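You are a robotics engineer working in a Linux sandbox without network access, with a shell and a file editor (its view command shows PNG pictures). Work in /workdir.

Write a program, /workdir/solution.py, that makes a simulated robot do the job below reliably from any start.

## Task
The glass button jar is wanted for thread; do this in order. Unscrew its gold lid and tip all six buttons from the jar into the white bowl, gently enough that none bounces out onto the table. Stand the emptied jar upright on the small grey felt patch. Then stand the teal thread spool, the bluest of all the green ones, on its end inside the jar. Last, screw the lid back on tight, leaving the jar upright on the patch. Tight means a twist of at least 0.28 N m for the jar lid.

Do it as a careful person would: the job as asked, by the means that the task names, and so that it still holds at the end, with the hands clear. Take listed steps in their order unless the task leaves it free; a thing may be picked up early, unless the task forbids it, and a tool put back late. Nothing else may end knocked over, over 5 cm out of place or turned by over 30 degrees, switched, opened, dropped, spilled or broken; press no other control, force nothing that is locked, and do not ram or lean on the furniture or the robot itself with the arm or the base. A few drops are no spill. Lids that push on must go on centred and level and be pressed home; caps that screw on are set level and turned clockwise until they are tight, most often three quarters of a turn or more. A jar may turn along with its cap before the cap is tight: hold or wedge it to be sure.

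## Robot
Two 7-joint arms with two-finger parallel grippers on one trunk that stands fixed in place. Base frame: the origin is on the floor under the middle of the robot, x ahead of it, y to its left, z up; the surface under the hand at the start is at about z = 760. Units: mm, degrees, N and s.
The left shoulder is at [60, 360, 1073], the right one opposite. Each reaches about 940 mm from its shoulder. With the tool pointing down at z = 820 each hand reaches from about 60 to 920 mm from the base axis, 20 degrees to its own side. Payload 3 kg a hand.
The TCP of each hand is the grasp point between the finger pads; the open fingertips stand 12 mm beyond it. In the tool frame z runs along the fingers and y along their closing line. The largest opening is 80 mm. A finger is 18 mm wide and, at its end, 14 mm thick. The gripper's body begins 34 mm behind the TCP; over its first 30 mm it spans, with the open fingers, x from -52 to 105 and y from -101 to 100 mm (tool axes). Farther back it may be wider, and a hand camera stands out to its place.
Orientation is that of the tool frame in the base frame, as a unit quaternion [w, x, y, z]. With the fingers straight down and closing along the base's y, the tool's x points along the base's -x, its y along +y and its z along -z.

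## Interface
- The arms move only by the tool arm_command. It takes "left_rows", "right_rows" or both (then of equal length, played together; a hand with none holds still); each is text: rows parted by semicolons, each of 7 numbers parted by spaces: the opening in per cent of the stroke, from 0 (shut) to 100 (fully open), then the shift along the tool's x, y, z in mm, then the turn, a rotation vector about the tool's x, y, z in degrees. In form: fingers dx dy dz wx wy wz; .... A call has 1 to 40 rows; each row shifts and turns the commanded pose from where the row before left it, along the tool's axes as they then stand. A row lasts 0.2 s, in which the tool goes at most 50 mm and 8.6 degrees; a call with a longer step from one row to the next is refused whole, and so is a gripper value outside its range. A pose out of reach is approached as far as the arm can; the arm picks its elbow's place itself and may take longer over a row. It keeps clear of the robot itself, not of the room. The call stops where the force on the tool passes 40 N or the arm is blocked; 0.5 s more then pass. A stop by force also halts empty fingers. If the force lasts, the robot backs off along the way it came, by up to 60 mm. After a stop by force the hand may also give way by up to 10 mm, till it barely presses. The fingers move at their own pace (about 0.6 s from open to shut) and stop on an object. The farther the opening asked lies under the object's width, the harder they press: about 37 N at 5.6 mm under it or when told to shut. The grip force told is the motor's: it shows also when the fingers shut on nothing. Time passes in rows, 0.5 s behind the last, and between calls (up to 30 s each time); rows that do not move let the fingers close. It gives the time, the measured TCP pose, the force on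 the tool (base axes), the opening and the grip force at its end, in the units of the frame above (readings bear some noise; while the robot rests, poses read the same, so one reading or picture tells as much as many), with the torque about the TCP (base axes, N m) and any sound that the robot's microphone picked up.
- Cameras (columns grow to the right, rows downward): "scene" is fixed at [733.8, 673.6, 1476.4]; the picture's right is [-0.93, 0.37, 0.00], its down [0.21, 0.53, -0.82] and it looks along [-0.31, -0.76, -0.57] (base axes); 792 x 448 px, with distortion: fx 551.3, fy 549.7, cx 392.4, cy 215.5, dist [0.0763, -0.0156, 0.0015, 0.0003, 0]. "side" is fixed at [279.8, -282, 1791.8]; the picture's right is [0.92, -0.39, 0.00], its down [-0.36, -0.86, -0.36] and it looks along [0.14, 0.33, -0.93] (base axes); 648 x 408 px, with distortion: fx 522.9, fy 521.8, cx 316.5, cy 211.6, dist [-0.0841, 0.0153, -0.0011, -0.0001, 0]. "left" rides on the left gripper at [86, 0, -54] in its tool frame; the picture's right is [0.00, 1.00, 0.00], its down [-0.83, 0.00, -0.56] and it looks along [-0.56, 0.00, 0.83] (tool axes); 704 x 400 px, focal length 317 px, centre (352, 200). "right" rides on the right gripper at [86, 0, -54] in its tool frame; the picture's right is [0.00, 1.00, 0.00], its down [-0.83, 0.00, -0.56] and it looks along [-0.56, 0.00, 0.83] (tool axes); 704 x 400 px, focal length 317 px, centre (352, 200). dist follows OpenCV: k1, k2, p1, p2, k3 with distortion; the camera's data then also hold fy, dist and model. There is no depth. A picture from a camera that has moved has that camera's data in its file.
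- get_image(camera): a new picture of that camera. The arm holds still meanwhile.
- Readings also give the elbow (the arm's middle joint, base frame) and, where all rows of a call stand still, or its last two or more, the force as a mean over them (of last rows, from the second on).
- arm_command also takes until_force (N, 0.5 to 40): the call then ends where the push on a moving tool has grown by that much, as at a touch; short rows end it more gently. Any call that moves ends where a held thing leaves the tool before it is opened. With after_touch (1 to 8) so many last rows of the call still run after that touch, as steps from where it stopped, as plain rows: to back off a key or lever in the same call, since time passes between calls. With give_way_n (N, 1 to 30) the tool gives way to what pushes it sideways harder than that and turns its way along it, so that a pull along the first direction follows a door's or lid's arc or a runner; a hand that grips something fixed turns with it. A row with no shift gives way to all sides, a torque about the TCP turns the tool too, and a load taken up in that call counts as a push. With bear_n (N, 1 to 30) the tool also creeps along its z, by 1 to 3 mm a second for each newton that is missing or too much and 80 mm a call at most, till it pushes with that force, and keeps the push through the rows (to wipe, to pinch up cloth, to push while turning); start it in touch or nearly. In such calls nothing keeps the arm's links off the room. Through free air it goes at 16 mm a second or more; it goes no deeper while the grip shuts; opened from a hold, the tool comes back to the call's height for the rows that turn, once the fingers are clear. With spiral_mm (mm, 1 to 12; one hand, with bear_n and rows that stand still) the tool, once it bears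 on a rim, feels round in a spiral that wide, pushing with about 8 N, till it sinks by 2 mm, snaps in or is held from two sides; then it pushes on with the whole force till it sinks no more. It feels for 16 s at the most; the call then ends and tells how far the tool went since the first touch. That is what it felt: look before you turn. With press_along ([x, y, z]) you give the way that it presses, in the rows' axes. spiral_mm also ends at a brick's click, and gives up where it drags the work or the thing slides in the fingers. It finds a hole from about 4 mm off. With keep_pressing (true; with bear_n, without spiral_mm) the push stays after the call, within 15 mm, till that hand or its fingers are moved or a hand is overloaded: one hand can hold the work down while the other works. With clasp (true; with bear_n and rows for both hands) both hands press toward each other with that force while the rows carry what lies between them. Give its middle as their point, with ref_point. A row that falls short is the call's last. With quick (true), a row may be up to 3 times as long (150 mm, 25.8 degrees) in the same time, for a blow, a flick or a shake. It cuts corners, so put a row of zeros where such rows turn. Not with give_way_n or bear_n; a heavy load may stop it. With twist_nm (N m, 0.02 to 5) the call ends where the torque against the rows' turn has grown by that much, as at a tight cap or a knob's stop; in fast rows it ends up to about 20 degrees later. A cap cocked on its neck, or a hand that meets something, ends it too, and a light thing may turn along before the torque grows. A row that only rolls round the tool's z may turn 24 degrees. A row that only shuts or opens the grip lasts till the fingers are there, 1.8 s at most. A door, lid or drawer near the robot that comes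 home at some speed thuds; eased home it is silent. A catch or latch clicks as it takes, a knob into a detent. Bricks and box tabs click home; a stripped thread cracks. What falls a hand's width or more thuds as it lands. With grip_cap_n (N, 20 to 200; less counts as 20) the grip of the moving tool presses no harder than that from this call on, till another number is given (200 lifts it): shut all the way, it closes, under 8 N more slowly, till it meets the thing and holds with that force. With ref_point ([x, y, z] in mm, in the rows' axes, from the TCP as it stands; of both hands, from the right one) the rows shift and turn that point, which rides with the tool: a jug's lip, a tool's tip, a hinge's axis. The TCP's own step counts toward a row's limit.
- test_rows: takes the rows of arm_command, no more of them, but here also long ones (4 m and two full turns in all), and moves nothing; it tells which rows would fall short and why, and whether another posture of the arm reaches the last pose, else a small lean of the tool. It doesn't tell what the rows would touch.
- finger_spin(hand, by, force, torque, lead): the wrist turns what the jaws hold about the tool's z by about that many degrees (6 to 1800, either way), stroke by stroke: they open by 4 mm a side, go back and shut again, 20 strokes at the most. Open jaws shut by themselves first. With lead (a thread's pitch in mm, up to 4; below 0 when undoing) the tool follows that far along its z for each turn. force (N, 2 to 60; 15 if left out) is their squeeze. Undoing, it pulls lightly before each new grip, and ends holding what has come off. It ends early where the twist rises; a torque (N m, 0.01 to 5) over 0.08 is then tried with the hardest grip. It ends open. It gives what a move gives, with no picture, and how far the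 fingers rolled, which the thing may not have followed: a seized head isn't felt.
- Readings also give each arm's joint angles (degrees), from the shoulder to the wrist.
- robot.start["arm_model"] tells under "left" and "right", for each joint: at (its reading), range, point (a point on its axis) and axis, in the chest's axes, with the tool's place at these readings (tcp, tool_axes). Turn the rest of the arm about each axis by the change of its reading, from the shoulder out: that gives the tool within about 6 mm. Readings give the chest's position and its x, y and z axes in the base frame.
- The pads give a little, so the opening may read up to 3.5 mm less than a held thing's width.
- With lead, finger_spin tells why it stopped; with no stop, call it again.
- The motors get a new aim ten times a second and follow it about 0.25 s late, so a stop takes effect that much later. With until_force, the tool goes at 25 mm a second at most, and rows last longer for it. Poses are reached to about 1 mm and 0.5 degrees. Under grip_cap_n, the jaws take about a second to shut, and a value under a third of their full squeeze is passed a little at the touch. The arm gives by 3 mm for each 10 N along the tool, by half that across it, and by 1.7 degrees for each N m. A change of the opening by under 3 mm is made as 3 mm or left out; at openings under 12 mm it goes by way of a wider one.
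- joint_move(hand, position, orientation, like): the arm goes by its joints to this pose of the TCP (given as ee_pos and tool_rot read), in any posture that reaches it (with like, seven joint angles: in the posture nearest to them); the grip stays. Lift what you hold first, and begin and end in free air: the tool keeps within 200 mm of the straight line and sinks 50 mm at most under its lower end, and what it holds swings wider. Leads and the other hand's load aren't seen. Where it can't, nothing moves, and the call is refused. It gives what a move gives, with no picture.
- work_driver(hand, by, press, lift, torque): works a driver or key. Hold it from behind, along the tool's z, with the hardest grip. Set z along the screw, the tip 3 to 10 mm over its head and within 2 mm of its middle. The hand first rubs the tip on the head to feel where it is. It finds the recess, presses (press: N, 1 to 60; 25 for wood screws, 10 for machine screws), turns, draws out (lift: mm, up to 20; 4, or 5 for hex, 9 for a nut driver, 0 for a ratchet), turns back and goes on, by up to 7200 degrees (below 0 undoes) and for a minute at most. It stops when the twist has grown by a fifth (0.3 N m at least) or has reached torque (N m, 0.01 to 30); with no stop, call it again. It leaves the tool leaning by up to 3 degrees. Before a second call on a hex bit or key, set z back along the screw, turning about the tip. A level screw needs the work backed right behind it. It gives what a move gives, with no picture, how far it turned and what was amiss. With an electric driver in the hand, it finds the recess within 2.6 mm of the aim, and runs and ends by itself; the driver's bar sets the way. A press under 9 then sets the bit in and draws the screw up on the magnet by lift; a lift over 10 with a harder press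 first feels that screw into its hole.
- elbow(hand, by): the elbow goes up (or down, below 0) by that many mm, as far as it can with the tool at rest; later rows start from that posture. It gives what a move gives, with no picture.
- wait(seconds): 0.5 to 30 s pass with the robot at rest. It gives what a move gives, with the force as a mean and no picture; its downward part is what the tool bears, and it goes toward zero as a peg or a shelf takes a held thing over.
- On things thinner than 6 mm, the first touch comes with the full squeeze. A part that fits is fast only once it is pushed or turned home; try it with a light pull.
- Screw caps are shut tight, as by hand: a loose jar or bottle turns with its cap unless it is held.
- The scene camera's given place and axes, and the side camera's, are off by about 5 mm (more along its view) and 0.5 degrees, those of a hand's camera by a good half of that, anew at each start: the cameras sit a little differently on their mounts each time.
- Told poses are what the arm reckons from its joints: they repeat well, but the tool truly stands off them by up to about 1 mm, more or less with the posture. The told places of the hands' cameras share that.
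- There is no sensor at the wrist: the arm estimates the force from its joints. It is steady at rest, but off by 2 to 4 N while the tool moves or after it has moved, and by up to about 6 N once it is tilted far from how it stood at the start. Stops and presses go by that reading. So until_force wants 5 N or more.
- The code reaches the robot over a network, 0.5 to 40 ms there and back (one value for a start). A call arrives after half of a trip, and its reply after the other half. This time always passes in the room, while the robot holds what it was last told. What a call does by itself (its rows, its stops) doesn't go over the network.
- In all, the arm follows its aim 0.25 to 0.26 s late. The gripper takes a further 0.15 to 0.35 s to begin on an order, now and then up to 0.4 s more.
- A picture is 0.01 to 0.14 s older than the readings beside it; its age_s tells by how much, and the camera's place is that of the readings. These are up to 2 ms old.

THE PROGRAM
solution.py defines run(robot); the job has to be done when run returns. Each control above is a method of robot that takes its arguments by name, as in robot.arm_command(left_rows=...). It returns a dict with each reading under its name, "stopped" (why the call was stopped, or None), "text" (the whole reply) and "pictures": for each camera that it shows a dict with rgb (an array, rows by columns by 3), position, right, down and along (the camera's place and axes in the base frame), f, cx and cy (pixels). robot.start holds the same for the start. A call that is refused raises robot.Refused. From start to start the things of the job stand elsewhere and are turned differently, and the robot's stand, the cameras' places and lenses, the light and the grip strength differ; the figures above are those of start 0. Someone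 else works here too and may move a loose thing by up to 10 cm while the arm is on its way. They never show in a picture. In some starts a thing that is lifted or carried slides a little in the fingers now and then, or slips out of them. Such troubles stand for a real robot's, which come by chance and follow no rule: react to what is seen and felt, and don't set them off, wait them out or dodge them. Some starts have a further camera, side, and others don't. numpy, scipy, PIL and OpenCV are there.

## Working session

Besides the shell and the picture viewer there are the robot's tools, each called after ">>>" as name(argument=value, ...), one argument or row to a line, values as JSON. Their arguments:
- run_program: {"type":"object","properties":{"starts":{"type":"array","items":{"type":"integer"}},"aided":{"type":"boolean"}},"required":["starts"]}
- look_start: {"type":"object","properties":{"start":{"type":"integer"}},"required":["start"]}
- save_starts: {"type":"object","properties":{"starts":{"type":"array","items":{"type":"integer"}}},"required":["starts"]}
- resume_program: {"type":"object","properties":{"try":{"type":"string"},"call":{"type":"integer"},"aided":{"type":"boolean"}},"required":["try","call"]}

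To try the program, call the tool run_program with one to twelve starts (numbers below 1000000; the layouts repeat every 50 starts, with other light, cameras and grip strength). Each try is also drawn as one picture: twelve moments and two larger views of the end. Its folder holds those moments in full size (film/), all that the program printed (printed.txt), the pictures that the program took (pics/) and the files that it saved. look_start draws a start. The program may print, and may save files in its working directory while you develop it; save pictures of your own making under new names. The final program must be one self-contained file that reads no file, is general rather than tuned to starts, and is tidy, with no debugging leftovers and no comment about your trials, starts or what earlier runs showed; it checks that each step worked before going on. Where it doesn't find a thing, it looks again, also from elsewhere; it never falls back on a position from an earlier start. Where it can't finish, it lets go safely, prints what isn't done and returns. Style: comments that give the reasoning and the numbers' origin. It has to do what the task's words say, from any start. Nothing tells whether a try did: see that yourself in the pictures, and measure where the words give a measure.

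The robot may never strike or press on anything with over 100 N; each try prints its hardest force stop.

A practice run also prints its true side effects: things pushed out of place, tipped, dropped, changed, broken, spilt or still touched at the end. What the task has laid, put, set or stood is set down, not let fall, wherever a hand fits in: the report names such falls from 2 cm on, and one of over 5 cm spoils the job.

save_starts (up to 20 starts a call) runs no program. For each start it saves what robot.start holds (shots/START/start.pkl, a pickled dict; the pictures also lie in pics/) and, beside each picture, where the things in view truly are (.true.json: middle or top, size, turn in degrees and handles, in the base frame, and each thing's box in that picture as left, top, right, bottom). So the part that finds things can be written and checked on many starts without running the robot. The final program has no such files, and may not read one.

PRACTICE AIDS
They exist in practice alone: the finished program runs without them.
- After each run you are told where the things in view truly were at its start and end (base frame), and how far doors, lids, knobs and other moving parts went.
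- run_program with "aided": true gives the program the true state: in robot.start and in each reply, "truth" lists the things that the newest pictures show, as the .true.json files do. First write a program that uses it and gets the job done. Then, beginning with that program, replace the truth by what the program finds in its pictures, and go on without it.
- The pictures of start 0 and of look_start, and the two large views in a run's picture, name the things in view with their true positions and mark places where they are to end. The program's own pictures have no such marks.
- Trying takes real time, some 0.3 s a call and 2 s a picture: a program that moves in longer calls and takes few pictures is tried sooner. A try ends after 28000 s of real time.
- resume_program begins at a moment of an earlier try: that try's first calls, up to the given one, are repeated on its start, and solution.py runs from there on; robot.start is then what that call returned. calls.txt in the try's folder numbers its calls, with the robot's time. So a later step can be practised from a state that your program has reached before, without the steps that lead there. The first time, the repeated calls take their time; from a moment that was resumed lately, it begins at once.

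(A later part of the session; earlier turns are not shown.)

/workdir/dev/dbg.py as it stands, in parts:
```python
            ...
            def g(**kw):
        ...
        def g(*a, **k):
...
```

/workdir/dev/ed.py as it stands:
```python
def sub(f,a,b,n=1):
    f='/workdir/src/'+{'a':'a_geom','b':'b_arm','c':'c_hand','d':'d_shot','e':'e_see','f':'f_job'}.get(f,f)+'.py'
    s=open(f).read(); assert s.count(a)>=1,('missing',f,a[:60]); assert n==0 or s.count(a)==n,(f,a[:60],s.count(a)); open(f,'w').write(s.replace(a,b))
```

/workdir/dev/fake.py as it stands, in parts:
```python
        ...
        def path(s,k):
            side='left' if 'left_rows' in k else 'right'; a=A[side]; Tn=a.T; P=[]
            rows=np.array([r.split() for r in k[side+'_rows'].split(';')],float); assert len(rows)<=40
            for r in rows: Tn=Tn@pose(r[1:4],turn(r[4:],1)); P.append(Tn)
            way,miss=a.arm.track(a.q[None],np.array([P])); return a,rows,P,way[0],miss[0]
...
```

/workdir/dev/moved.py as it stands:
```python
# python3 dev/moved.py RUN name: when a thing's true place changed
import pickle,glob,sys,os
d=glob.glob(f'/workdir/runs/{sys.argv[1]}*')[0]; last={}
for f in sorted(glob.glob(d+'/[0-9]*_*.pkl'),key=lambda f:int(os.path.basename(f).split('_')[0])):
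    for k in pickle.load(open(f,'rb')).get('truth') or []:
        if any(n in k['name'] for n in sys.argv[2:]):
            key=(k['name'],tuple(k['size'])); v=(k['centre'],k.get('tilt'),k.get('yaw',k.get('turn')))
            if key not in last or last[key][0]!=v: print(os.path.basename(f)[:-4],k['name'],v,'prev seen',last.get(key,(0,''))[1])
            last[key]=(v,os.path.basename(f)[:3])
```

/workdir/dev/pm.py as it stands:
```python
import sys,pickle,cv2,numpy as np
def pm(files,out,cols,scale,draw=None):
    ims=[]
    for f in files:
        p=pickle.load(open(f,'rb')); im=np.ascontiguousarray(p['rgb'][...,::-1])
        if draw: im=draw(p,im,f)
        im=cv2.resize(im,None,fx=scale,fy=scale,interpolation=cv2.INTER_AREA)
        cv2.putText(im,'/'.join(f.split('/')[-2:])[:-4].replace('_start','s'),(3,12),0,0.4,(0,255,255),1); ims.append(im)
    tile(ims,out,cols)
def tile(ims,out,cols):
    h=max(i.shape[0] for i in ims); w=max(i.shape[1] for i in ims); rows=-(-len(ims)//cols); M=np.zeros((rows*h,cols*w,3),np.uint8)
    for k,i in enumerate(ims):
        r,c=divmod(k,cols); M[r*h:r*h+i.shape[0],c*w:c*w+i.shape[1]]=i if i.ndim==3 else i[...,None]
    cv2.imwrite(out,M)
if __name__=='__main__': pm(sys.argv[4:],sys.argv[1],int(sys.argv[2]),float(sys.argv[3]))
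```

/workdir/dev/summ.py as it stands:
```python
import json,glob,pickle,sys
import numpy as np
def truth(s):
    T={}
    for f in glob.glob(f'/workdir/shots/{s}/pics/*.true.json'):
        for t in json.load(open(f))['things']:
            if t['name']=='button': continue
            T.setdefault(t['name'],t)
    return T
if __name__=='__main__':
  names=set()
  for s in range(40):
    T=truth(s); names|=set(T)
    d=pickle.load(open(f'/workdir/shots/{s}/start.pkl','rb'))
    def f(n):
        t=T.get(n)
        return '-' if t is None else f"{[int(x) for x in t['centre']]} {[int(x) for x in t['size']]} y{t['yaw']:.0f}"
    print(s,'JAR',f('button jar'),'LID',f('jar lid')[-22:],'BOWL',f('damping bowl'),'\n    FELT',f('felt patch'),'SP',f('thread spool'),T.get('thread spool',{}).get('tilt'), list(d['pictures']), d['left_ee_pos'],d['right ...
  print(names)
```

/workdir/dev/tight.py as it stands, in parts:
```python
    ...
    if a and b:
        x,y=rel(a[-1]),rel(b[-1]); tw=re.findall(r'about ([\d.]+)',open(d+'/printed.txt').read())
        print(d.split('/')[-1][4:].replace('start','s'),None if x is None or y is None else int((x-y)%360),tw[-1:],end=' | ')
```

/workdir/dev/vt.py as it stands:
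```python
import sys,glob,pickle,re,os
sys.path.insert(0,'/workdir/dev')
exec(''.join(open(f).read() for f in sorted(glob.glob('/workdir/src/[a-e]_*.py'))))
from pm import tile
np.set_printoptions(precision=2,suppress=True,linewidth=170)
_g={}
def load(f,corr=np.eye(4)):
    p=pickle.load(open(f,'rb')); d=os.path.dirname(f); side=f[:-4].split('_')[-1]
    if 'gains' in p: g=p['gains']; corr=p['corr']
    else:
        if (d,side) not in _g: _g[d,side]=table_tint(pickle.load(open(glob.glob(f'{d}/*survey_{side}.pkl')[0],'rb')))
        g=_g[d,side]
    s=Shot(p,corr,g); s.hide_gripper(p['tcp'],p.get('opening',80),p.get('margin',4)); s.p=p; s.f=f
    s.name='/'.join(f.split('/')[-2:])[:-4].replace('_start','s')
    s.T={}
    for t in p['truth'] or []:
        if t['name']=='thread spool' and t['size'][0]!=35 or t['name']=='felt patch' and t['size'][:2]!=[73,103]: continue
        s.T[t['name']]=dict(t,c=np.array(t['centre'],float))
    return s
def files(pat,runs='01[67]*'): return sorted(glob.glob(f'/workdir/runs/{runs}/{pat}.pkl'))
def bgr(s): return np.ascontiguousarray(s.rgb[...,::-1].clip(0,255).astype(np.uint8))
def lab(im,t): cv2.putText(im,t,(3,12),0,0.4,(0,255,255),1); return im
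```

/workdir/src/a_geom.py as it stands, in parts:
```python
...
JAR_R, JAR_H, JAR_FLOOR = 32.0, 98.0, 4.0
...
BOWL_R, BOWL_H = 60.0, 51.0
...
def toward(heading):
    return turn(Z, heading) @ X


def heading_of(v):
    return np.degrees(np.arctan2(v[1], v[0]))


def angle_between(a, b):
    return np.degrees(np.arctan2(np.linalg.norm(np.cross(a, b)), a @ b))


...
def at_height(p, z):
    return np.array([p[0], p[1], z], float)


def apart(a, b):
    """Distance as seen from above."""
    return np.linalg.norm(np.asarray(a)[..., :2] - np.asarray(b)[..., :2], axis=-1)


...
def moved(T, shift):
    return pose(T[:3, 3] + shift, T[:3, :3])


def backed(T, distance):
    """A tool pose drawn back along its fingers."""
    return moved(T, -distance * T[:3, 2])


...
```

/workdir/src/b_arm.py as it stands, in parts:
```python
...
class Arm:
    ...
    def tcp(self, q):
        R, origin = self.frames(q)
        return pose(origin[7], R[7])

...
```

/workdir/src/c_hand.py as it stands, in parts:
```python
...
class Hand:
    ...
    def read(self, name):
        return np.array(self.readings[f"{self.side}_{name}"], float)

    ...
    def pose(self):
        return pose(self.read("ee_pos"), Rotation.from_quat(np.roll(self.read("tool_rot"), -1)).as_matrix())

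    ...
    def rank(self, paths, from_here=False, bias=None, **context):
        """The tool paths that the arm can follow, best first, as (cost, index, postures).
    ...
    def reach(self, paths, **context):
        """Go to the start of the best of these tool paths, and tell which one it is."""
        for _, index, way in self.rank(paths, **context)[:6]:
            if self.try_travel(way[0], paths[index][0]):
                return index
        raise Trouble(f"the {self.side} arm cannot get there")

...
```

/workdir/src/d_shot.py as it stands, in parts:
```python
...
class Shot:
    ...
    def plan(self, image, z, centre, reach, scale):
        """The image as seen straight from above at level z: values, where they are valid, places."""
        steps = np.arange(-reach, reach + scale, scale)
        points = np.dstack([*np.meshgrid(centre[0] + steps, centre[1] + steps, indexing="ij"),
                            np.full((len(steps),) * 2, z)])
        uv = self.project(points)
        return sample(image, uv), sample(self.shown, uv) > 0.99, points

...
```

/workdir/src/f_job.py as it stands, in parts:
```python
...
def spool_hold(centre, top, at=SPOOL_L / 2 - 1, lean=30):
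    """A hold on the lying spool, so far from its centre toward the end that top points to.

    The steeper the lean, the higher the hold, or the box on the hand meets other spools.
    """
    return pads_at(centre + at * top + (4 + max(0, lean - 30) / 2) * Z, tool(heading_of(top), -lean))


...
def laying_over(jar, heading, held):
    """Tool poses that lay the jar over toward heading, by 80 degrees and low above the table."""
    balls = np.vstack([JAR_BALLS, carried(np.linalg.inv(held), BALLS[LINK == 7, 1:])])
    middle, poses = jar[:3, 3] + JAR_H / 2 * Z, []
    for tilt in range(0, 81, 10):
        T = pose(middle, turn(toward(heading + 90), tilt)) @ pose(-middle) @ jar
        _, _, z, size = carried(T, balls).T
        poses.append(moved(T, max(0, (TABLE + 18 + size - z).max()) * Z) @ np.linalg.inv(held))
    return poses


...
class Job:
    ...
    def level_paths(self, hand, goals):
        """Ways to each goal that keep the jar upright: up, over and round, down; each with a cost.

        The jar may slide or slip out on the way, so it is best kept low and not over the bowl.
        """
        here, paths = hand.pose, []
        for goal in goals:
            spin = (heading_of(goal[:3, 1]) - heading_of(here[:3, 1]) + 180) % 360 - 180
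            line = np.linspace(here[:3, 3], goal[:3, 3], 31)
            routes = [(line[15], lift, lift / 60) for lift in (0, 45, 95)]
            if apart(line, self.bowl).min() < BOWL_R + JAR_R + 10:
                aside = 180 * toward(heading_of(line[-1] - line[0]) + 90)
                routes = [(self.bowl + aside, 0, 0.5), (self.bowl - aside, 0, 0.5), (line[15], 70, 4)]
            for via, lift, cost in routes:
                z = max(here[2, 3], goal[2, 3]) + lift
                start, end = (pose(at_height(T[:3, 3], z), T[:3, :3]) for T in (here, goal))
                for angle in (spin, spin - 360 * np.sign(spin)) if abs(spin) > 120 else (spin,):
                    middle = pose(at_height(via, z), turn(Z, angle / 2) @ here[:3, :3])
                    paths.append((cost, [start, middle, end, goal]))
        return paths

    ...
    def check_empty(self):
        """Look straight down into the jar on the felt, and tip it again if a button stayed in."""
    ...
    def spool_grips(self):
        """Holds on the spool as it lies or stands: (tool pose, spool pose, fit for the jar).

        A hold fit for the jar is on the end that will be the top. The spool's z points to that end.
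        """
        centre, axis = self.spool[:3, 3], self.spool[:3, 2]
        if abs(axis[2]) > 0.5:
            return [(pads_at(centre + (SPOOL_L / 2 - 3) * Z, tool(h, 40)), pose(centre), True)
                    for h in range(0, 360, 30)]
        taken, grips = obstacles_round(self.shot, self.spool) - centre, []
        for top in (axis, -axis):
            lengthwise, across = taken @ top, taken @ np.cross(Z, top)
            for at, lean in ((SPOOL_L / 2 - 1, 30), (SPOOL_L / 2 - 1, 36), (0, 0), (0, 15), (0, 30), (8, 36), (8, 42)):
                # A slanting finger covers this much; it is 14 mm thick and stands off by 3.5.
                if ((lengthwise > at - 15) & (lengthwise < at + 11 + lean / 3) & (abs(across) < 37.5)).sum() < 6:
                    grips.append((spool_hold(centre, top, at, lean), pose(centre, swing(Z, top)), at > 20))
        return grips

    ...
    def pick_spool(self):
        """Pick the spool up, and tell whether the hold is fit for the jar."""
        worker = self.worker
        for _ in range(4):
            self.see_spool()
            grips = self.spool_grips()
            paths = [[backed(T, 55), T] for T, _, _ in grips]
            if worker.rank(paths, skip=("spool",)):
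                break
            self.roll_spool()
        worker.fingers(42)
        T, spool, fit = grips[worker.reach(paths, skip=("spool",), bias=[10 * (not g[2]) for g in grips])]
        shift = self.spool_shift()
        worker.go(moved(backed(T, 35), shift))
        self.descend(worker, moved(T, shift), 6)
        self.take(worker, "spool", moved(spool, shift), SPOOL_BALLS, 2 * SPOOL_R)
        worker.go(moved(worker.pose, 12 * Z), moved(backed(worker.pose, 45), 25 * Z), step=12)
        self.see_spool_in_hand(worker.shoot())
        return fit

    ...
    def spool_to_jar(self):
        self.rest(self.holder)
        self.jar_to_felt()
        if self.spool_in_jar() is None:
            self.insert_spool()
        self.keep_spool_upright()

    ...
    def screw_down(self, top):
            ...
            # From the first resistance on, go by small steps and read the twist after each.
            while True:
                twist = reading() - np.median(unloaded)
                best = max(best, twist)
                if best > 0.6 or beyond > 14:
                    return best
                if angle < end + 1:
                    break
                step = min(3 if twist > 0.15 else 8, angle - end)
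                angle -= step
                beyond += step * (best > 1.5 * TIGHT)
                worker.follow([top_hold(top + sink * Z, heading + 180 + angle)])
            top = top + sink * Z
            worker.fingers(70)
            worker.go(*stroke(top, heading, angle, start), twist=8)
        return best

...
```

```bash
cd /workdir && cat > dev/ld.py <<'E'
# exec: job_from(state file, poses call) builds a Job offline
exec(open('/workdir/dev/vt.py').read()); exec(open('/workdir/src/f_job.py').read())
def job_from(st,call=None):
    d,hands,world,start=pickle.load(open(st,'rb')); run=os.path.dirname(st); call=call or int(os.path.basename(st).split('_')[1])
    s=pickle.load(open('/workdir/shots/0/start.pkl','rb')); s.update(start)
    class R: start=s
    job=Job(R); job.__dict__.update(d); job.world.__dict__.update(world)
    l=[l for l in open(run+'/poses.txt') if int(l.split()[0])<=call][-1]
    for h,q in zip((job.left,job.right),re.findall(r'q(\[[^]]*\])',l)):
        h.__dict__.update(hands[h.side]); T=h.arm.tcp(np.radians(eval(q)))
        h.readings.update({h.side+'_joint angles':eval(q),h.side+'_ee_pos':T[:3,3],h.side+'_tool_rot':np.roll(Rotation.from_matrix(T[:3,:3]).as_quat(),1)})
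    return job
E
cat > /tmp/g.py <<'E'
exec(open('/workdir/dev/ld.py').read())
job=job_from(glob.glob('/workdir/runs/050_start84/state_*spool_to_jar.st')[0],189); w=job.left
for c in ([875.2,45.6,777.5],[877,51,777.5]):
  top=np.array([-.51,.86,0]); c=np.array(c)
  G=[(at,lean) for at in (23.5,12,8,0) for lean in (25,30,33,36,39,42)]
  P=[[backed(T,55),T] for T in [spool_hold(c,top,*g) for g in G]]
  print([(G[i],round(cost,1),np.degrees(way[-1][3]).round()) for cost,i,way in w.rank(P,skip=('spool',))])
E
python3 /tmp/g.py | sed 's/np.float64//g'; awk '$1>=190 && $1<=195' runs/050_start84/poses.txt | cut -c1-130
```

```text
[((23.5, 33), (7.3), (46.0)), ((23.5, 30), (8.3), (42.0)), ((12, 33), (9.0), (38.0)), ((8, 33), (9.4), (33.0)), ((23.5, 42), (10.2), (54.0)), ((23.5, 39), (10.4), (52.0)), ((23.5, 36), (11.0), (49.0)), ((12, 42), (11.5), (48.0)), ((8, 42), (11.7), (45.0)), ((12, 39), (12.0), (45.0)), ((8, 39), (12.2), (42.0)), ((12, 36), (12.8), (41.0)), ((8, 36), (13.1), (39.0)), ((0, 42), (14.2), (41.0)), ((0, 39), (15.1), (36.0)), ((0, 36), (16.4), (31.0))]
[((23.5, 33), (6.7), (46.0)), ((23.5, 30), (7.4), (42.0)), ((12, 33), (8.1), (38.0)), ((23.5, 42), (8.5), (54.0)), ((23.5, 39), (8.8), (52.0)), ((12, 42), (9.1), (48.0)), ((8, 33), (9.2), (33.0)), ((23.5, 36), (9.3), (49.0)), ((12, 39), (9.5), (45.0)), ((8, 42), (9.9), (45.0)), ((12, 36), (10.3), (41.0)), ((0, 42), (12.0), (41.0)), ((8, 39), (12.2), (42.0)), ((0, 39), (12.8), (36.0)), ((8, 36), (13.0), (39.0)), ((0, 36), (14.0), (31.0))]
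190 arm_c L [833.7,118.2,872.2] o41.7 F[0.3,0.8,-1.6] M[-0.15,0.09,-0.09] q[13,52,3,77,55,33,91] R [300.5,-500.0,1149.5] o79.9 F[1
191 joint L [851.7,85.1,830.0] o41.7 F[1.2,0.2,-0.2] M[-0.19,0.31,-0.24] q[23,63,-10,65,68,36,90] R [300.4,-500.2,1149.4] o79.9 F[
193 arm_c L [857.1,73.8,815.0] o41.7 F[1.6,1.3,-0.2] M[-0.2,0.19,-0.15] q[24,67,-11,59,66,36,94] R [300.5,-499.7,1149.5] o79.9 F[1
194 arm_c L [866.3,58.2,794.5] o41.7 F[1.3,-1.5,0.6] M[0.01,0.26,-0.05] q[24,74,-11,50,65,37,97] R [300.5,-499.9,1149.5] o79.9 F[1
195 arm_c L [866.7,58.2,865.0] o41.7 F[-0.2,0.0,-0.5] M[-0.03,0.11,-0.05] q[25,64,-12,58,63,39,99] R [300.5,-499.9,1149.5] o79.9 F
```

```bash
cd /workdir && python3 - <<'E'
exec(open('dev/ed.py').read())
sub('f','''    """Tool poses that lay the jar over toward heading, by 80 degrees and low above the table."""''',
'''    """Tool poses that lay the jar over toward heading, low above the table.

    It goes 10 degrees past level, so that a spool wedged between wall and floor comes free.
    """''')
sub('f','for tilt in range(0, 81, 10):','for tilt in range(0, 101, 10):')
sub('f','(0, 30), (8, 36), (8, 42)):','(0, 30), (10, 33), (8, 38), (8, 42)):')
sub('f','''        T, spool, fit = grips[worker.reach(paths, skip=("spool",), bias=[10 * (not g[2]) for g in grips])]
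''','''        # Leaning by over 33 degrees, the box on the hand may come to rest on other spools.
        bias = [10 * (not fit) + max(0, angle_between(T[:3, 2], -Z) - 33) / 2 for T, _, fit in grips]
        T, spool, fit = grips[worker.reach(paths, skip=("spool",), bias=bias)]
''')
E
ls runs/050_start84/state*; cat > /tmp/x.py <<'E'
def EXTRA(job, robot):
    job.spool_to_jar(); print('ok')
E
./mk d runs/050_start84/state_1*_spool_to_jar.st spool_to_jar /tmp/x.py; awk '$1>=486 && $1<=499' runs/050_start70/poses.txt | head -1; tail -28 runs/050_start70/poses.txt | sed 's/q\[[^]]*\]//g' | cut -c1-200
```

```text
runs/050_start84/state_0_survey.st
runs/050_start84/state_126_pour.st
runs/050_start84/state_143_check_empty.st
runs/050_start84/state_165_spool_to_jar.st
runs/050_start84/state_198_spool_to_jar.st
runs/050_start84/state_221_spool_to_jar.st
runs/050_start84/state_248_spool_to_jar.st
runs/050_start84/state_391_spool_to_jar.st
runs/050_start84/state_436_close_jar.st
runs/050_start84/state_514_jar_to_felt.st
runs/050_start84/state_75_open_jar.st
2317 solution.py
294 arm_c L [357.9,174.3,867.7] o52.9 F[1.0,-2.3,0.5] M[0.15,-0.01,-0.13]  R [351.8,174.2,815.9] o61.9 F[2.9,-2.5,-0.1] M[0.03,-0.26,0.53] 
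295 arm_c L [357.9,173.3,867.1] o52.9 F[0.8,0.0,1.2] M[0.15,-0.05,0.3]  R [351.5,173.8,816.1] o61.9 F[1.5,-3.8,-0.2] M[0.15,-0.22,0.71] 
296 arm_c L [357.9,173.2,867.0] o52.9 F[1.1,-0.4,1.7] M[0.24,-0.06,0.2]  R [351.6,173.7,816.0] o61.9 F[2.0,-3.8,-0.5] M[0.13,-0.3,0.61] 
297 arm_c L [357.9,173.2,867.0] o52.9 F[0.6,0.1,0.2] M[0.03,-0.22,0.24]  R [351.5,173.7,816.0] o61.9 F[1.9,-3.8,-0.5] M[0.12,-0.3,0.59] 
298 arm_c L [357.9,173.2,867.0] o52.9 F[1.3,0.5,0.6] M[-0.04,-0.16,0.21]  R [351.5,173.7,816.0] o61.9 F[1.8,-3.8,-0.6] M[0.12,-0.31,0.61] 
299 arm_c L [357.9,173.3,867.0] o69.8 F[1.2,-0.1,0.9] M[-0.07,-0.12,0.11]  R [351.6,173.8,816.0] o61.9 F[2.1,-3.4,-0.7] M[0.13,-0.33,0.6] 
300 arm_c L [358.1,174.7,866.9] o69.8 F[1.8,-2.0,0.9] M[0.26,0.11,-0.14]  R [351.6,173.8,816.0] o61.9 F[1.5,-3.8,-0.7] M[0.15,-0.34,0.61] 
301 arm_c L [359.2,174.4,867.1] o69.8 F[1.4,-2.4,0.9] M[0.23,0.03,-0.08]  R [351.6,173.8,816.0] o61.9 F[2.1,-3.5,-0.7] M[0.17,-0.34,0.61] 
302 arm_c L [359.2,174.5,867.1] o52.9 F[1.2,-2.2,0.5] M[0.23,0.04,-0.05]  R [351.7,173.8,816.0] o61.9 F[2.2,-3.8,-0.6] M[0.08,-0.3,0.58] 
303 arm_c L [358.9,174.3,866.8] o52.9 F[2.1,-1.8,1.1] M[0.2,-0.02,-0.39]  R [351.2,174.0,815.9] o61.9 F[1.5,-4.9,-1.9] M[0.17,-0.42,1.1] 
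304 arm_c L [359.2,174.1,866.7] o52.9 F[3.1,-1.9,4.0] M[0.21,0.07,0.43]  R [351.4,174.0,815.9] o61.9 F[2.5,-3.8,-1.5] M[0.08,-0.47,0.35] 
305 arm_c L [359.0,174.1,866.7] o52.9 F[3.3,-2.2,4.0] M[0.3,0.0,0.48]  R [351.3,174.0,815.9] o61.9 F[2.2,-3.3,-1.5] M[0.07,-0.5,0.37] 
306 arm_c L [359.0,174.0,866.7] o52.9 F[2.9,-1.8,4.1] M[0.03,0.14,0.51]  R [351.2,174.1,815.9] o61.9 F[1.4,-2.4,0.2] M[0.1,-0.29,0.09] 
307 arm_c L [358.8,173.6,866.9] o52.9 F[3.0,-6.4,4.1] M[-0.08,0.0,1.36]  R [351.2,173.8,815.9] o61.9 F[0.7,-0.7,-0.3] M[-0.02,-0.41,-0.53] 
308 arm_c L [358.8,173.6,866.9] o79.9 F[1.3,-3.2,0.7] M[0.13,-0.04,0.01]  R [351.3,174.0,815.9] o61.9 F[2.0,-1.5,0.0] M[0.08,-0.07,0.45] 
309 arm_c L [383.0,173.1,945.6] o79.9 F[1.4,-1.7,0.4] M[0.08,-0.01,0.08]  R [351.3,174.0,815.9] o61.9 F[2.2,-1.5,0.0] M[0.07,-0.12,0.46] 
311 arm_c L [382.9,172.9,945.5] o79.9 F[1.7,-1.7,0.8] M[0.08,0.01,0.08]  R [351.3,174.0,815.9] o79.9 F[2.4,-1.3,-0.1] M[0.09,-0.13,0.48] 
313 arm_c L [382.9,172.9,945.6] o79.9 F[1.9,-1.3,1.0] M[0.08,0.05,0.13]  R [276.0,174.9,875.9] o79.9 F[0.3,-3.1,-1.6] M[0.07,-0.38,0.49] 
314 joint L [408.5,294.1,1015.3] o79.9 F[1.3,-1.8,0.3] M[0.12,-0.09,-0.09]  R [276.0,175.1,875.9] o79.9 F[0.0,-1.6,-1.2] M[0.19,-0.35,0.46] 
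315 joint L [377.9,411.9,1084.3] o79.9 F[1.1,-1.5,1.5] M[0.08,0.02,-0.02]  R [276.0,175.1,875.9] o79.9 F[2.2,-3.0,-0.9] M[0.07,-0.37,0.7] 
316 joint L [299.2,499.8,1150.4] o79.9 F[1.6,-1.2,0.6] M[0.07,0.04,0.01]  R [275.9,175.1,875.9] o79.9 F[3.0,-3.2,-0.6] M[0.01,-0.25,0.71] 
317 joint L [299.5,499.9,1150.2] o79.9 F[1.4,-1.1,0.6] M[0.09,0.0,0.0]  R [497.4,-149.7,1007.4] o79.9 F[-0.1,1.5,2.8] M[0.17,-0.05,0.25] 
318 joint L [299.6,499.7,1150.2] o79.9 F[2.5,-0.6,0.7] M[0.02,0.13,-0.1]  R [422.2,-419.6,1091.0] o79.9 F[-0.8,4.8,-1.1] M[-0.39,0.01,0.49] 
319 joint L [299.7,500.0,1150.1] o79.9 F[2.1,-1.5,0.4] M[-0.02,0.13,-0.08]  R [300.5,-500.1,1149.9] o79.9 F[0.2,-0.7,-1.1] M[0.16,-0.03,-0.09] 
320 joint L [457.2,261.6,922.3] o79.9 F[3.2,-2.6,1.3] M[0.05,0.06,-0.34]  R [300.4,-500.3,1149.8] o79.9 F[0.7,-1.2,-1.1] M[0.17,0.03,0.04] 
322 joint L [434.4,218.5,907.3] o79.9 F[3.7,-4.4,1.8] M[0.09,0.07,-0.61]  R [300.5,-500.2,1149.7] o79.9 F[0.9,-0.8,-1.0] M[0.19,-0.02,-0.01] 
324 arm_c L [434.4,219.4,977.3] o79.9 F[3.8,-2.7,0.6] M[0.11,0.11,-0.44]  R [300.6,-500.1,1149.8] o79.9 F[0.6,-0.6,-1.1] M[0.14,0.02,-0.02] 
325 joint L [299.9,500.4,1150.0] o79.9 F[2.5,-1.6,1.3] M[0.0,0.05,-0.08]  R [300.6,-500.1,1149.8] o79.9 F[1.2,1.8,0.3] M[-0.18,0.05,-0.02] Traceback (most recent call last):
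  File "<stdin>", line 7, in <module>
FileNotFoundError: [Errno 2] No such file or directory: 'spool_to_jar'
```

```bash
cd /workdir && python3 - <<'E'
exec(open('dev/ed.py').read())
sub('f','step = min(3 if twist > 0.15 else 8, angle - end)','step = min(np.interp(twist, (0.1, 0.2, 0.5), (8, 4, 1.5)), angle - end)')
E
cat mk; ./mk d runs/050_start84/state_248_spool_to_jar.st spool_to_jar /tmp/x.py
```

```text
#!/bin/bash
# ./mk            final program;  ./mk d  with debug wrapper;  ./mk d STATEFILE STEP [extra.py]  resume
cd /workdir
python3 - "$@" <<'P'
import sys,glob
s='\n\n'.join(open(f).read().rstrip('\n')+'\n' for f in sorted(glob.glob('src/*.py')))
a=sys.argv[1:]
if a:
    s+=open('dev/dbg.py').read()
    if len(a)>2: s+='\nRESUME=(%r,%r)\n'%('/workdir/'+a[1],a[2])
    if len(a)>3: s+=open(a[3]).read()
    if len(a)==2: s+=open(a[1]).read()
open('solution.py','w').write(s)
compile(s,'solution.py','exec')
P
python3 -m pyflakes solution.py 2>/dev/null | grep -v "imported but\|redefinition" ; wc -l solution.py
2326 solution.py
```

>>> resume_program(
  try="050_start84",
  call=299,
  aided=true,
)

```text
start 84: the program ran to its end; ended at 468 s after 47 calls; force stops 0; side effects: none; picture: runs/051_start84/film.png
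truly, at the start (base frame, mm): button jar middle [551.0, 157.0, 809.0], turned -143.0 degrees; damping bowl middle [416.0, -330.0, 786.0], turned 32.0 degrees; button middle [540.0, 149.0, 766.0], turned -143.0 degrees; button middle [564.0, 152.0, 766.0], turned -103.0 degrees; button middle [549.0, 171.0, 766.0], turned -63.0 degrees; button middle [553.0, 143.0, 769.0], turned -23.0 degrees; button middle [562.0, 165.0, 769.0], turned 17.0 degrees; button middle [538.0, 162.0, 769.0], turned 57.0 degrees; felt patch middle [395.0, 227.0, 761.0], turned 117.0 degrees; thread spool middle [858.0, 39.0, 778.0], turned 31.0 degrees; snap press lever middle [862.0, -310.0, 1070.0], turned to -0.0 degrees (shut 0.0, open 32.0); stitch length dial middle [744.0, 551.0, 978.0], turned to -20.0 degrees (shut -60.0, open 60.0); jar lid middle [551.0, 157.0, 854.0], turned -143.0 degrees; handwheel middle [805.0, 481.0, 975.0], turned to -0.0 degrees (shut 0.0, open 360.0); stitch pattern dial middle [744.0, 551.0, 895.0], turned to -60.0 degrees (shut -60.0, open 60.0); lint roller middle [719.0, 296.0, 785.0], turned 1.0 degrees
truly, at the end (base frame, mm): button jar middle [391.0, 229.0, 812.0], turned -83.0 degrees; damping bowl middle [416.0, -330.0, 786.0], turned 32.0 degrees; button middle [415.0, -349.0, 769.0], turned -91.0 degrees; button middle [406.0, -315.0, 769.0], turned -99.0 degrees; button middle [394.0, -338.0, 772.0], turned -38.0 degrees; button middle [407.0, -330.0, 778.0], turned -26.0 degrees; button middle [428.0, -324.0, 769.0], turned -127.0 degrees; button middle [420.0, -347.0, 772.0], turned -105.0 degrees; felt patch middle [394.0, 227.0, 761.0], turned 117.0 degrees; thread spool middle [381.0, 228.0, 795.0], turned -118.0 degrees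; jar lid middle [550.0, 365.0, 767.0], turned -104.0 degrees; moss green thread spool middle [668.0, 178.0, 775.0], turned 34.0 degrees; forest green thread spool middle [696.0, 195.0, 775.0], turned 33.0 degrees; forest green thread spool middle [701.0, 94.0, 775.0], turned 33.0 degrees; lint roller middle [719.0, 296.0, 785.0], turned 1.0 degrees; forest green thread spool middle [728.0, 108.0, 775.0], turned 33.0 degrees
truly, parts that move: snap press lever turns from 0 (shut) to 32 (open) degrees: -0 at the start, -0 to -0 on the way, -0 at the end; stitch length dial turns from -60 (shut) to 60 (open) degrees: -20 at the start, -20 to -20 on the way, -20 at the end; handwheel turns from 0 (shut) to 360 (open) degrees: -0 at the start, -0 to -0 on the way, -0 at the end; stitch pattern dial turns from -60 (shut) to 60 (open) degrees: -60 at the start, -60 to -60 on the way, -60 at the end; power switch slides from 0 (shut) to 22 (open) mm: 0 at the start, 0 to 0 on the way, 0 at the end; press ram slides from 0 (shut) to 39 (open) mm: -0 at the start, -0 to -0 on the way, -0 at the end; lint roller drum turns from 0 (shut) to 360 (open) degrees: 0 at the start, 0 to 0 on the way, 0 at the end; speed slider slides from 0 (shut) to 40 (open) mm: 0 at the start, 0 to 0 on the way, 0 at the end
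ok
```

```bash
cd /workdir && ./st 051 | cut -c1-300; grep -n "REFUSED" runs/050_start74/log.txt runs/050_start85/log.txt runs/050_start89/log.txt | cut -c1-330
```

```text
051_start84 lean 9.54 lean 9.69 260:rock_jar lean 1.27 | jar [391, 229, 812] t0 patch [394, 227, 761] t0 spool [381, 228, 795] t180 lid [550, 365, 767] t0
runs/050_start74/log.txt:217: 110  152.3     REFUSED joint_move it found no way there; nothing moved gap 32 (start 70 end 32) links 7 7
runs/050_start74/log.txt:218: 110  152.3     REFUSED joint_move it found no way there; nothing moved gap 27 (start 70 end 58) links 7 7
runs/050_start74/log.txt:590: 258  352.0       REFUSED joint_move it found no way there; nothing moved gap 67 (start 177 end 67) links 7 6
runs/050_start74/log.txt:591: 258  352.0       REFUSED joint_move it found no way there; nothing moved gap 17 (start 177 end 22) links 7 6
runs/050_start74/log.txt:614: 268  363.8       REFUSED joint_move it found no way there; nothing moved gap 28 (start 29 end 51) links 7 6
runs/050_start74/log.txt:708: 302  403.3     REFUSED joint_move it found no way there; nothing moved gap 72 (start 131 end 72) links 6 6
runs/050_start85/log.txt:436: 211  312.5       REFUSED joint_move it found no way there; nothing moved gap 71 (start 78 end 88) links 7 7
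runs/050_start89/log.txt:56:  37   35.1     REFUSED joint_move it found no way there; nothing moved gap 33 (start 226 end 33) links 6 2
```

View /workdir/runs/051_start84/film.png

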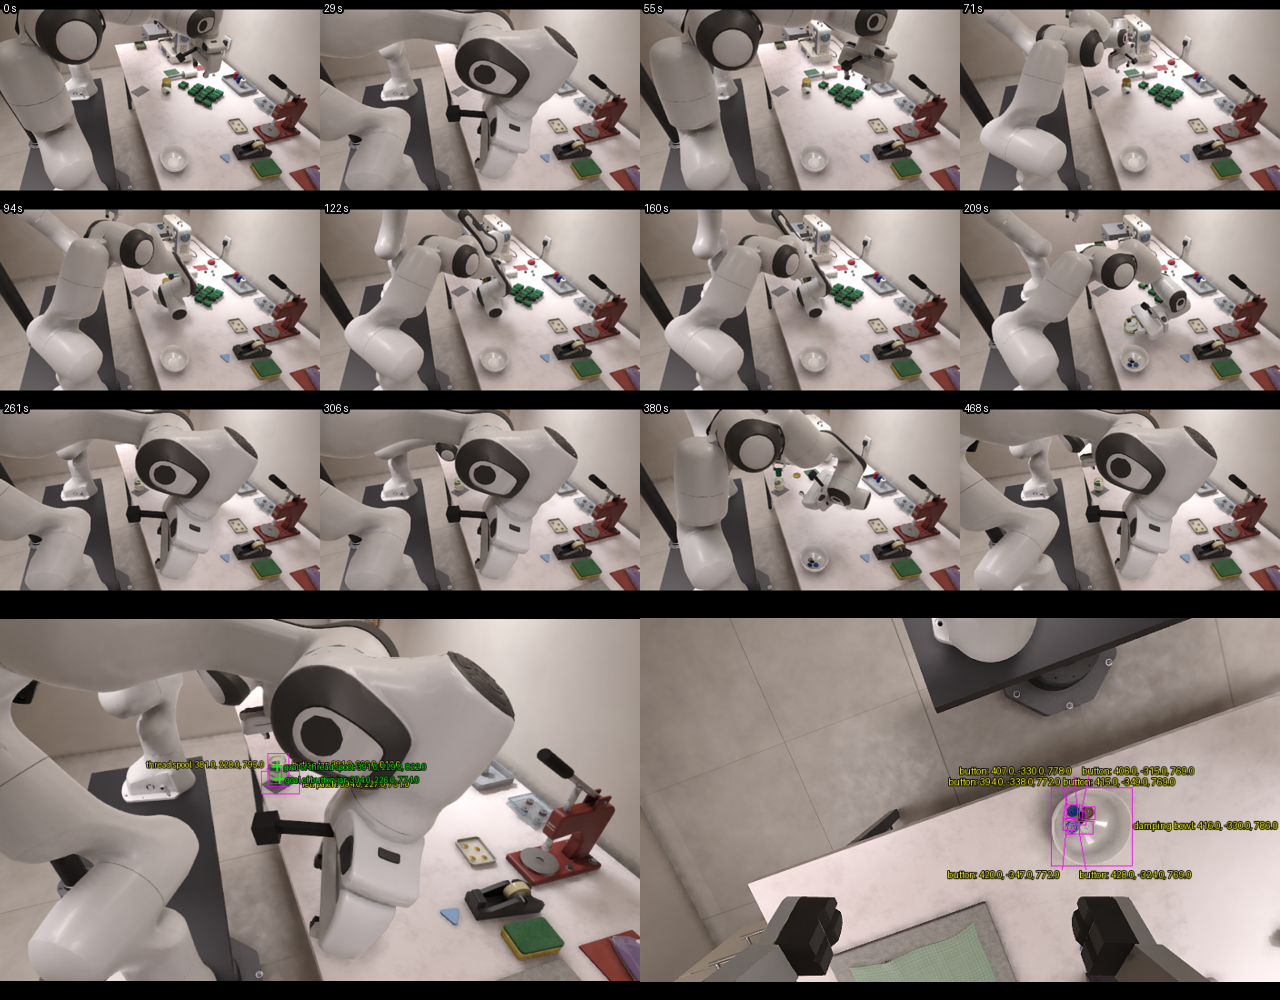

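```bash
cd /workdir && for d in runs/0[345]*; do [ -f $d/printed.txt ] && grep -H "^While\|^Not done" $d/printed.txt; done | sed 's/runs\///; s/\/printed.txt//' | cut -c1-150 | awk -F: '$1>="037"' | sed 's/stopped in row [0-9]* //; s/; the commanded.*//' | sort | uniq -c
```

```text
      1 037_start32:While screwing the lid on: the arm has no room to turn the lid here
      1 037_start32:While screwing the lid on: the lid does not sit on the neck
      1 037_start39:While screwing the lid on: the lid does not sit on the neck
      1 039_start15:While standing the spool in the jar: the spool slipped
      1 039_start20:While screwing the lid on: the left arm was stopped: stopped (left hand): the held thing left the tool
      2 039_start25:While unscrewing the lid: the left arm cannot get there
      4 039_start3:While unscrewing the lid: the left arm cannot get there
      3 040_start68:While letting go: the left arm cannot get there
      1 040_start68:While standing the spool in the jar: the spool leans in the jar
      1 040_start68:While standing the spool in the jar: the spool slipped
      1 040_start68:While tipping the buttons into the bowl: the right hand was stopped: (right hand): the held thing left the tool; the comm
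      1 040_start69:While leaving the jar on the felt: the left hand was stopped: (left hand): the held thing left the tool
      1 040_start69:While standing the spool in the jar: the left arm was stopped: stopped (left hand): the held thing left the tool
      1 042_start56:While screwing the lid on: the lid lay open side up and had to be turned over
      1 047_start50:Not done: standing the spool in the jar, screwing the lid on, leaving the jar on the felt
      2 047_start50:While standing the emptied jar on the felt: the jar is not on the felt
      7 047_start50:While standing the spool in the jar: the jar is not on the felt
      1 047_start50:While standing the spool in the jar: the left hand was stopped: (left hand): the held thing left the tool
      3 047_start72:While standing the spool in the jar: the left hand was stopped: (left hand): the held thing left the tool
      1 047_start73:While standing the spool in the jar: the right arm cannot get there
      1 049_start51:While screwing the lid on: the arm has no room to turn the lid here
      1 049_start65:While standing the spool in the jar: the left arm was stopped: stopped (left hand): the held thing left the tool
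      1 050_start74:While standing the spool in the jar: the left arm was stopped: stopped (left hand): the held thing left the tool
      1 050_start74:While standing the spool in the jar: the left hand was stopped: (left hand): the held thing left the tool
      1 050_start84:While standing the spool in the jar: the jar slid in the fingers
      1 050_start84:While standing the spool in the jar: the left arm was stopped: stopped (left hand): the held thing left the tool
      2 050_start84:While standing the spool in the jar: the left hand met something
```

```bash
cd /workdir && for r in 040_start68 040_start69 047_start72 050_start74 039_start20; do echo == $r; grep "held thing left" runs/$r/log.txt | grep STOP | awk '{print $1}' | while read c; do awk -v c=$c '$1>=c-2 && $1<=c' runs/$r/poses.txt | sed 's/ F\[[^]]*\] M\[[^]]*\] q\[[^]]*\]//g' | tr '\n' ';'; echo; done; done; python3 dev/moved.py 040_start68 "button jar" | head -12
```

```text
== 040_start68
120 arm_c L [299.6,500.1,1150.0] o78.8 R [396.6,-124.2,873.2] o27.0;
== 040_start69
203 arm_c L [514.8,177.6,847.4] o34.0 R [300.6,-499.7,1149.8] o79.9;205 joint L [504.6,241.7,862.6] o0.0 R [300.4,-499.1,1150.1] o79.9;
370 arm_c L [417.5,213.3,884.5] o53.3 R [300.6,-499.3,1149.9] o79.9;372 arm_c L [383.9,278.1,886.8] o0.0 R [300.6,-499.3,1149.9] o79.9;
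== 047_start72
202 arm_c L [565.6,46.5,785.6] o41.4 R [300.2,-499.4,1149.6] o80.0;203 arm_c L [565.7,46.6,785.5] o34.3 R [300.3,-499.5,1149.5] o80.0;204 arm_c L [564.9,20.1,846.7] o0.0 R [300.4,-499.4,1149.5] o80.0;
228 arm_c L [580.7,57.8,810.6] o42.1 R [300.4,-499.4,1149.8] o80.0;229 arm_c L [580.9,57.9,810.8] o34.5 R [300.5,-499.4,1149.7] o80.0;230 arm_c L [580.9,87.4,870.1] o24.6 R [300.5,-499.3,1149.7] o80.0;
253 arm_c L [580.3,81.4,810.5] o42.1 R [300.3,-499.3,1149.7] o80.0;254 arm_c L [580.3,81.5,810.4] o34.7 R [300.3,-499.4,1149.7] o80.0;255 arm_c L [579.5,110.8,870.3] o24.6 R [300.4,-499.3,1149.7] o80.0;
== 050_start74
199 arm_c L [511.5,-29.4,785.7] o42.5 R [300.1,-500.1,1150.3] o79.9;200 arm_c L [511.4,-29.5,785.7] o34.3 R [300.2,-500.0,1150.2] o79.9;201 arm_c L [511.7,-53.6,843.7] o24.2 R [300.1,-500.1,1150.2] o79.9;
223 arm_c L [512.3,-73.4,847.0] o34.1 R [300.2,-500.0,1150.3] o79.9;225 joint L [437.9,-61.4,868.6] o0.0 R [300.2,-500.1,1150.2] o79.9;
== 039_start20
256 arm_c L [410.1,357.4,775.1] o52.9 R [300.2,-499.8,1149.9] o79.7;257 arm_c L [409.5,357.4,835.8] o43.5 R [300.2,-499.7,1149.9] o79.7;258 joint L [409.5,357.4,835.8] o0.0 R [300.2,-499.8,1149.9] o79.7;
003_survey_left button jar ([398.0, -122.0, 809.0], 0, -9.0) prev seen 
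084_open_jar_left button jar ([397.0, -122.0, 809.0], 0, -9.0) prev seen 075
118_see_jar_in_hand_right button jar ([397.0, -122.0, 831.0], 0, -9.0) prev seen 084
126_see_bowl_left button jar ([389.0, -122.0, 809.0], 0, -17.0) prev seen 118
144_see_jar_in_hand_right button jar ([388.0, -122.0, 832.0], 0, -17.0) prev seen 139
148_see_jar_in_hand_right button jar ([380.0, -34.0, 869.0], 1, 178.0) prev seen 144
150_see_jar_in_hand_right button jar ([403.0, -31.0, 870.0], 60, 156.0) prev seen 148
152_see_jar_in_hand_right button jar ([447.0, -11.0, 890.0], 100, 89.0) prev seen 150
157_see_jar_in_hand_right button jar ([386.0, -37.0, 870.0], 1, 175.0) prev seen 152
159_see_felt_left button jar ([385.0, -37.0, 869.0], 1, 175.0) prev seen 157
163_see_jar_in_hand_right button jar ([406.0, 284.0, 833.0], 2, -110.0) prev seen 159
174_see_felt_left button jar ([404.0, 280.0, 812.0], 0, -110.0) prev seen 163
```

```bash
cd /workdir && python3 - <<'E'
exec(open('dev/ed.py').read())
sub('f','''            routes = [(line[15], lift, lift / 60) for lift in (0, 45, 95)]
            if apart(line, self.bowl).min() < BOWL_R + JAR_R + 10:
                aside = 180 * toward(heading_of(line[-1] - line[0]) + 90)
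                routes = [(self.bowl + aside, 0, 0.5), (self.bowl - aside, 0, 0.5), (line[15], 70, 4)]
            for via, lift, cost in routes:
                z = max(here[2, 3], goal[2, 3]) + lift
                start, end = (pose(at_height(T[:3, 3], z), T[:3, :3]) for T in (here, goal))
''','''            routes = [(line[15], lift, lift / 30) for lift in (0, 45, 95)]
            if apart(line, self.bowl).min() < BOWL_R + JAR_R:
                aside = 180 * toward(heading_of(line[-1] - line[0]) + 90)
                routes = [(line[15], 70, 5)] + [(self.bowl + side * aside, lift, 0.5 + lift / 30)
                                                for side in (1, -1) for lift in (0, 45)]
            for via, lift, cost in routes:
                z = line[:, 2].min() + lift
                start, end = (moved(T, max(0, z - T[2, 3]) * Z) for T in (here, goal))
''')
E
grep -n "sub(\|G.update\|buttons_in" dev/fake.py | head; ls runs/050_start66 | sed -n 20,50p | tr '\n' ' '
```

```text
96:    G.update(table_tint=lambda p:np.ones(3,np.float32),goldness=lambda s:None,tealness=lambda s,d:None,open_side_up=lambda *a:False,fit_outline=fit,obstacles_round=obstacles,
105:      buttons_in=lambda *a:0)
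052_calibrate_right.pkl 055_calibrate_right.pkl 059_calibrate_right.pkl 064_see_jar_left.pkl 072_hold_jar_right.pkl 074_hold_jar_right.pkl 076_hold_jar_right.pkl 086_open_jar_left.pkl 123_see_jar_in_hand_right.pkl 126_see_jar_in_hand_right.pkl 128_see_jar_in_hand_right.pkl 130_see_jar_in_hand_right.pkl 135_see_jar_in_hand_right.pkl 138_see_felt_left.pkl 143_see_jar_in_hand_right.pkl 156_see_felt_left.pkl 158_see_jar_left.pkl 160_check_empty_left.pkl 162_see_felt_left.pkl 164_see_jar_left.pkl 166_see_jar_left.pkl 168_spool_in_jar_left.pkl 171_see_spool_left.pkl 174_spool_shift_left.pkl 180_see_spool_left.pkl 183_spool_shift_left.pkl 188_pick_spool_left.pkl 197_see_spool_left.pkl 200_spool_shift_left.pkl 205_pick_spool_left.pkl 213_line_up_left.pkl 
```

```bash
cd /workdir && cat > /tmp/g.py <<'E'
exec(open('/workdir/dev/vt.py').read())
num=lambda f:int(f.split('/')[-1].split('_')[0]); out=[]
for d in sorted(glob.glob('/workdir/runs/0[45][079]*')):
    st=glob.glob(d+'/state_*check_empty.st')
    if not st: continue
    c=min(int(s.split('_')[-3]) for s in st); f=glob.glob(f'{d}/{c:03d}_see_jar_in_hand*.pkl')
    if not f: continue
    s=load(f[0]); b=s.T.get('damping bowl')
    if not b: continue
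    v,ok,p=s.plan(bgr(s),772,b['c'],75,1.0); out.append(lab(np.ascontiguousarray(v),d[-6:]))
out=out[:40]; out+=[0*out[0]]*(-len(out)%10)
cv2.imwrite('/tmp/a.png',np.vstack([np.hstack(out[i:i+10]) for i in range(0,len(out),10)]))
E
python3 /tmp/g.py
```

```text
(no output)
```

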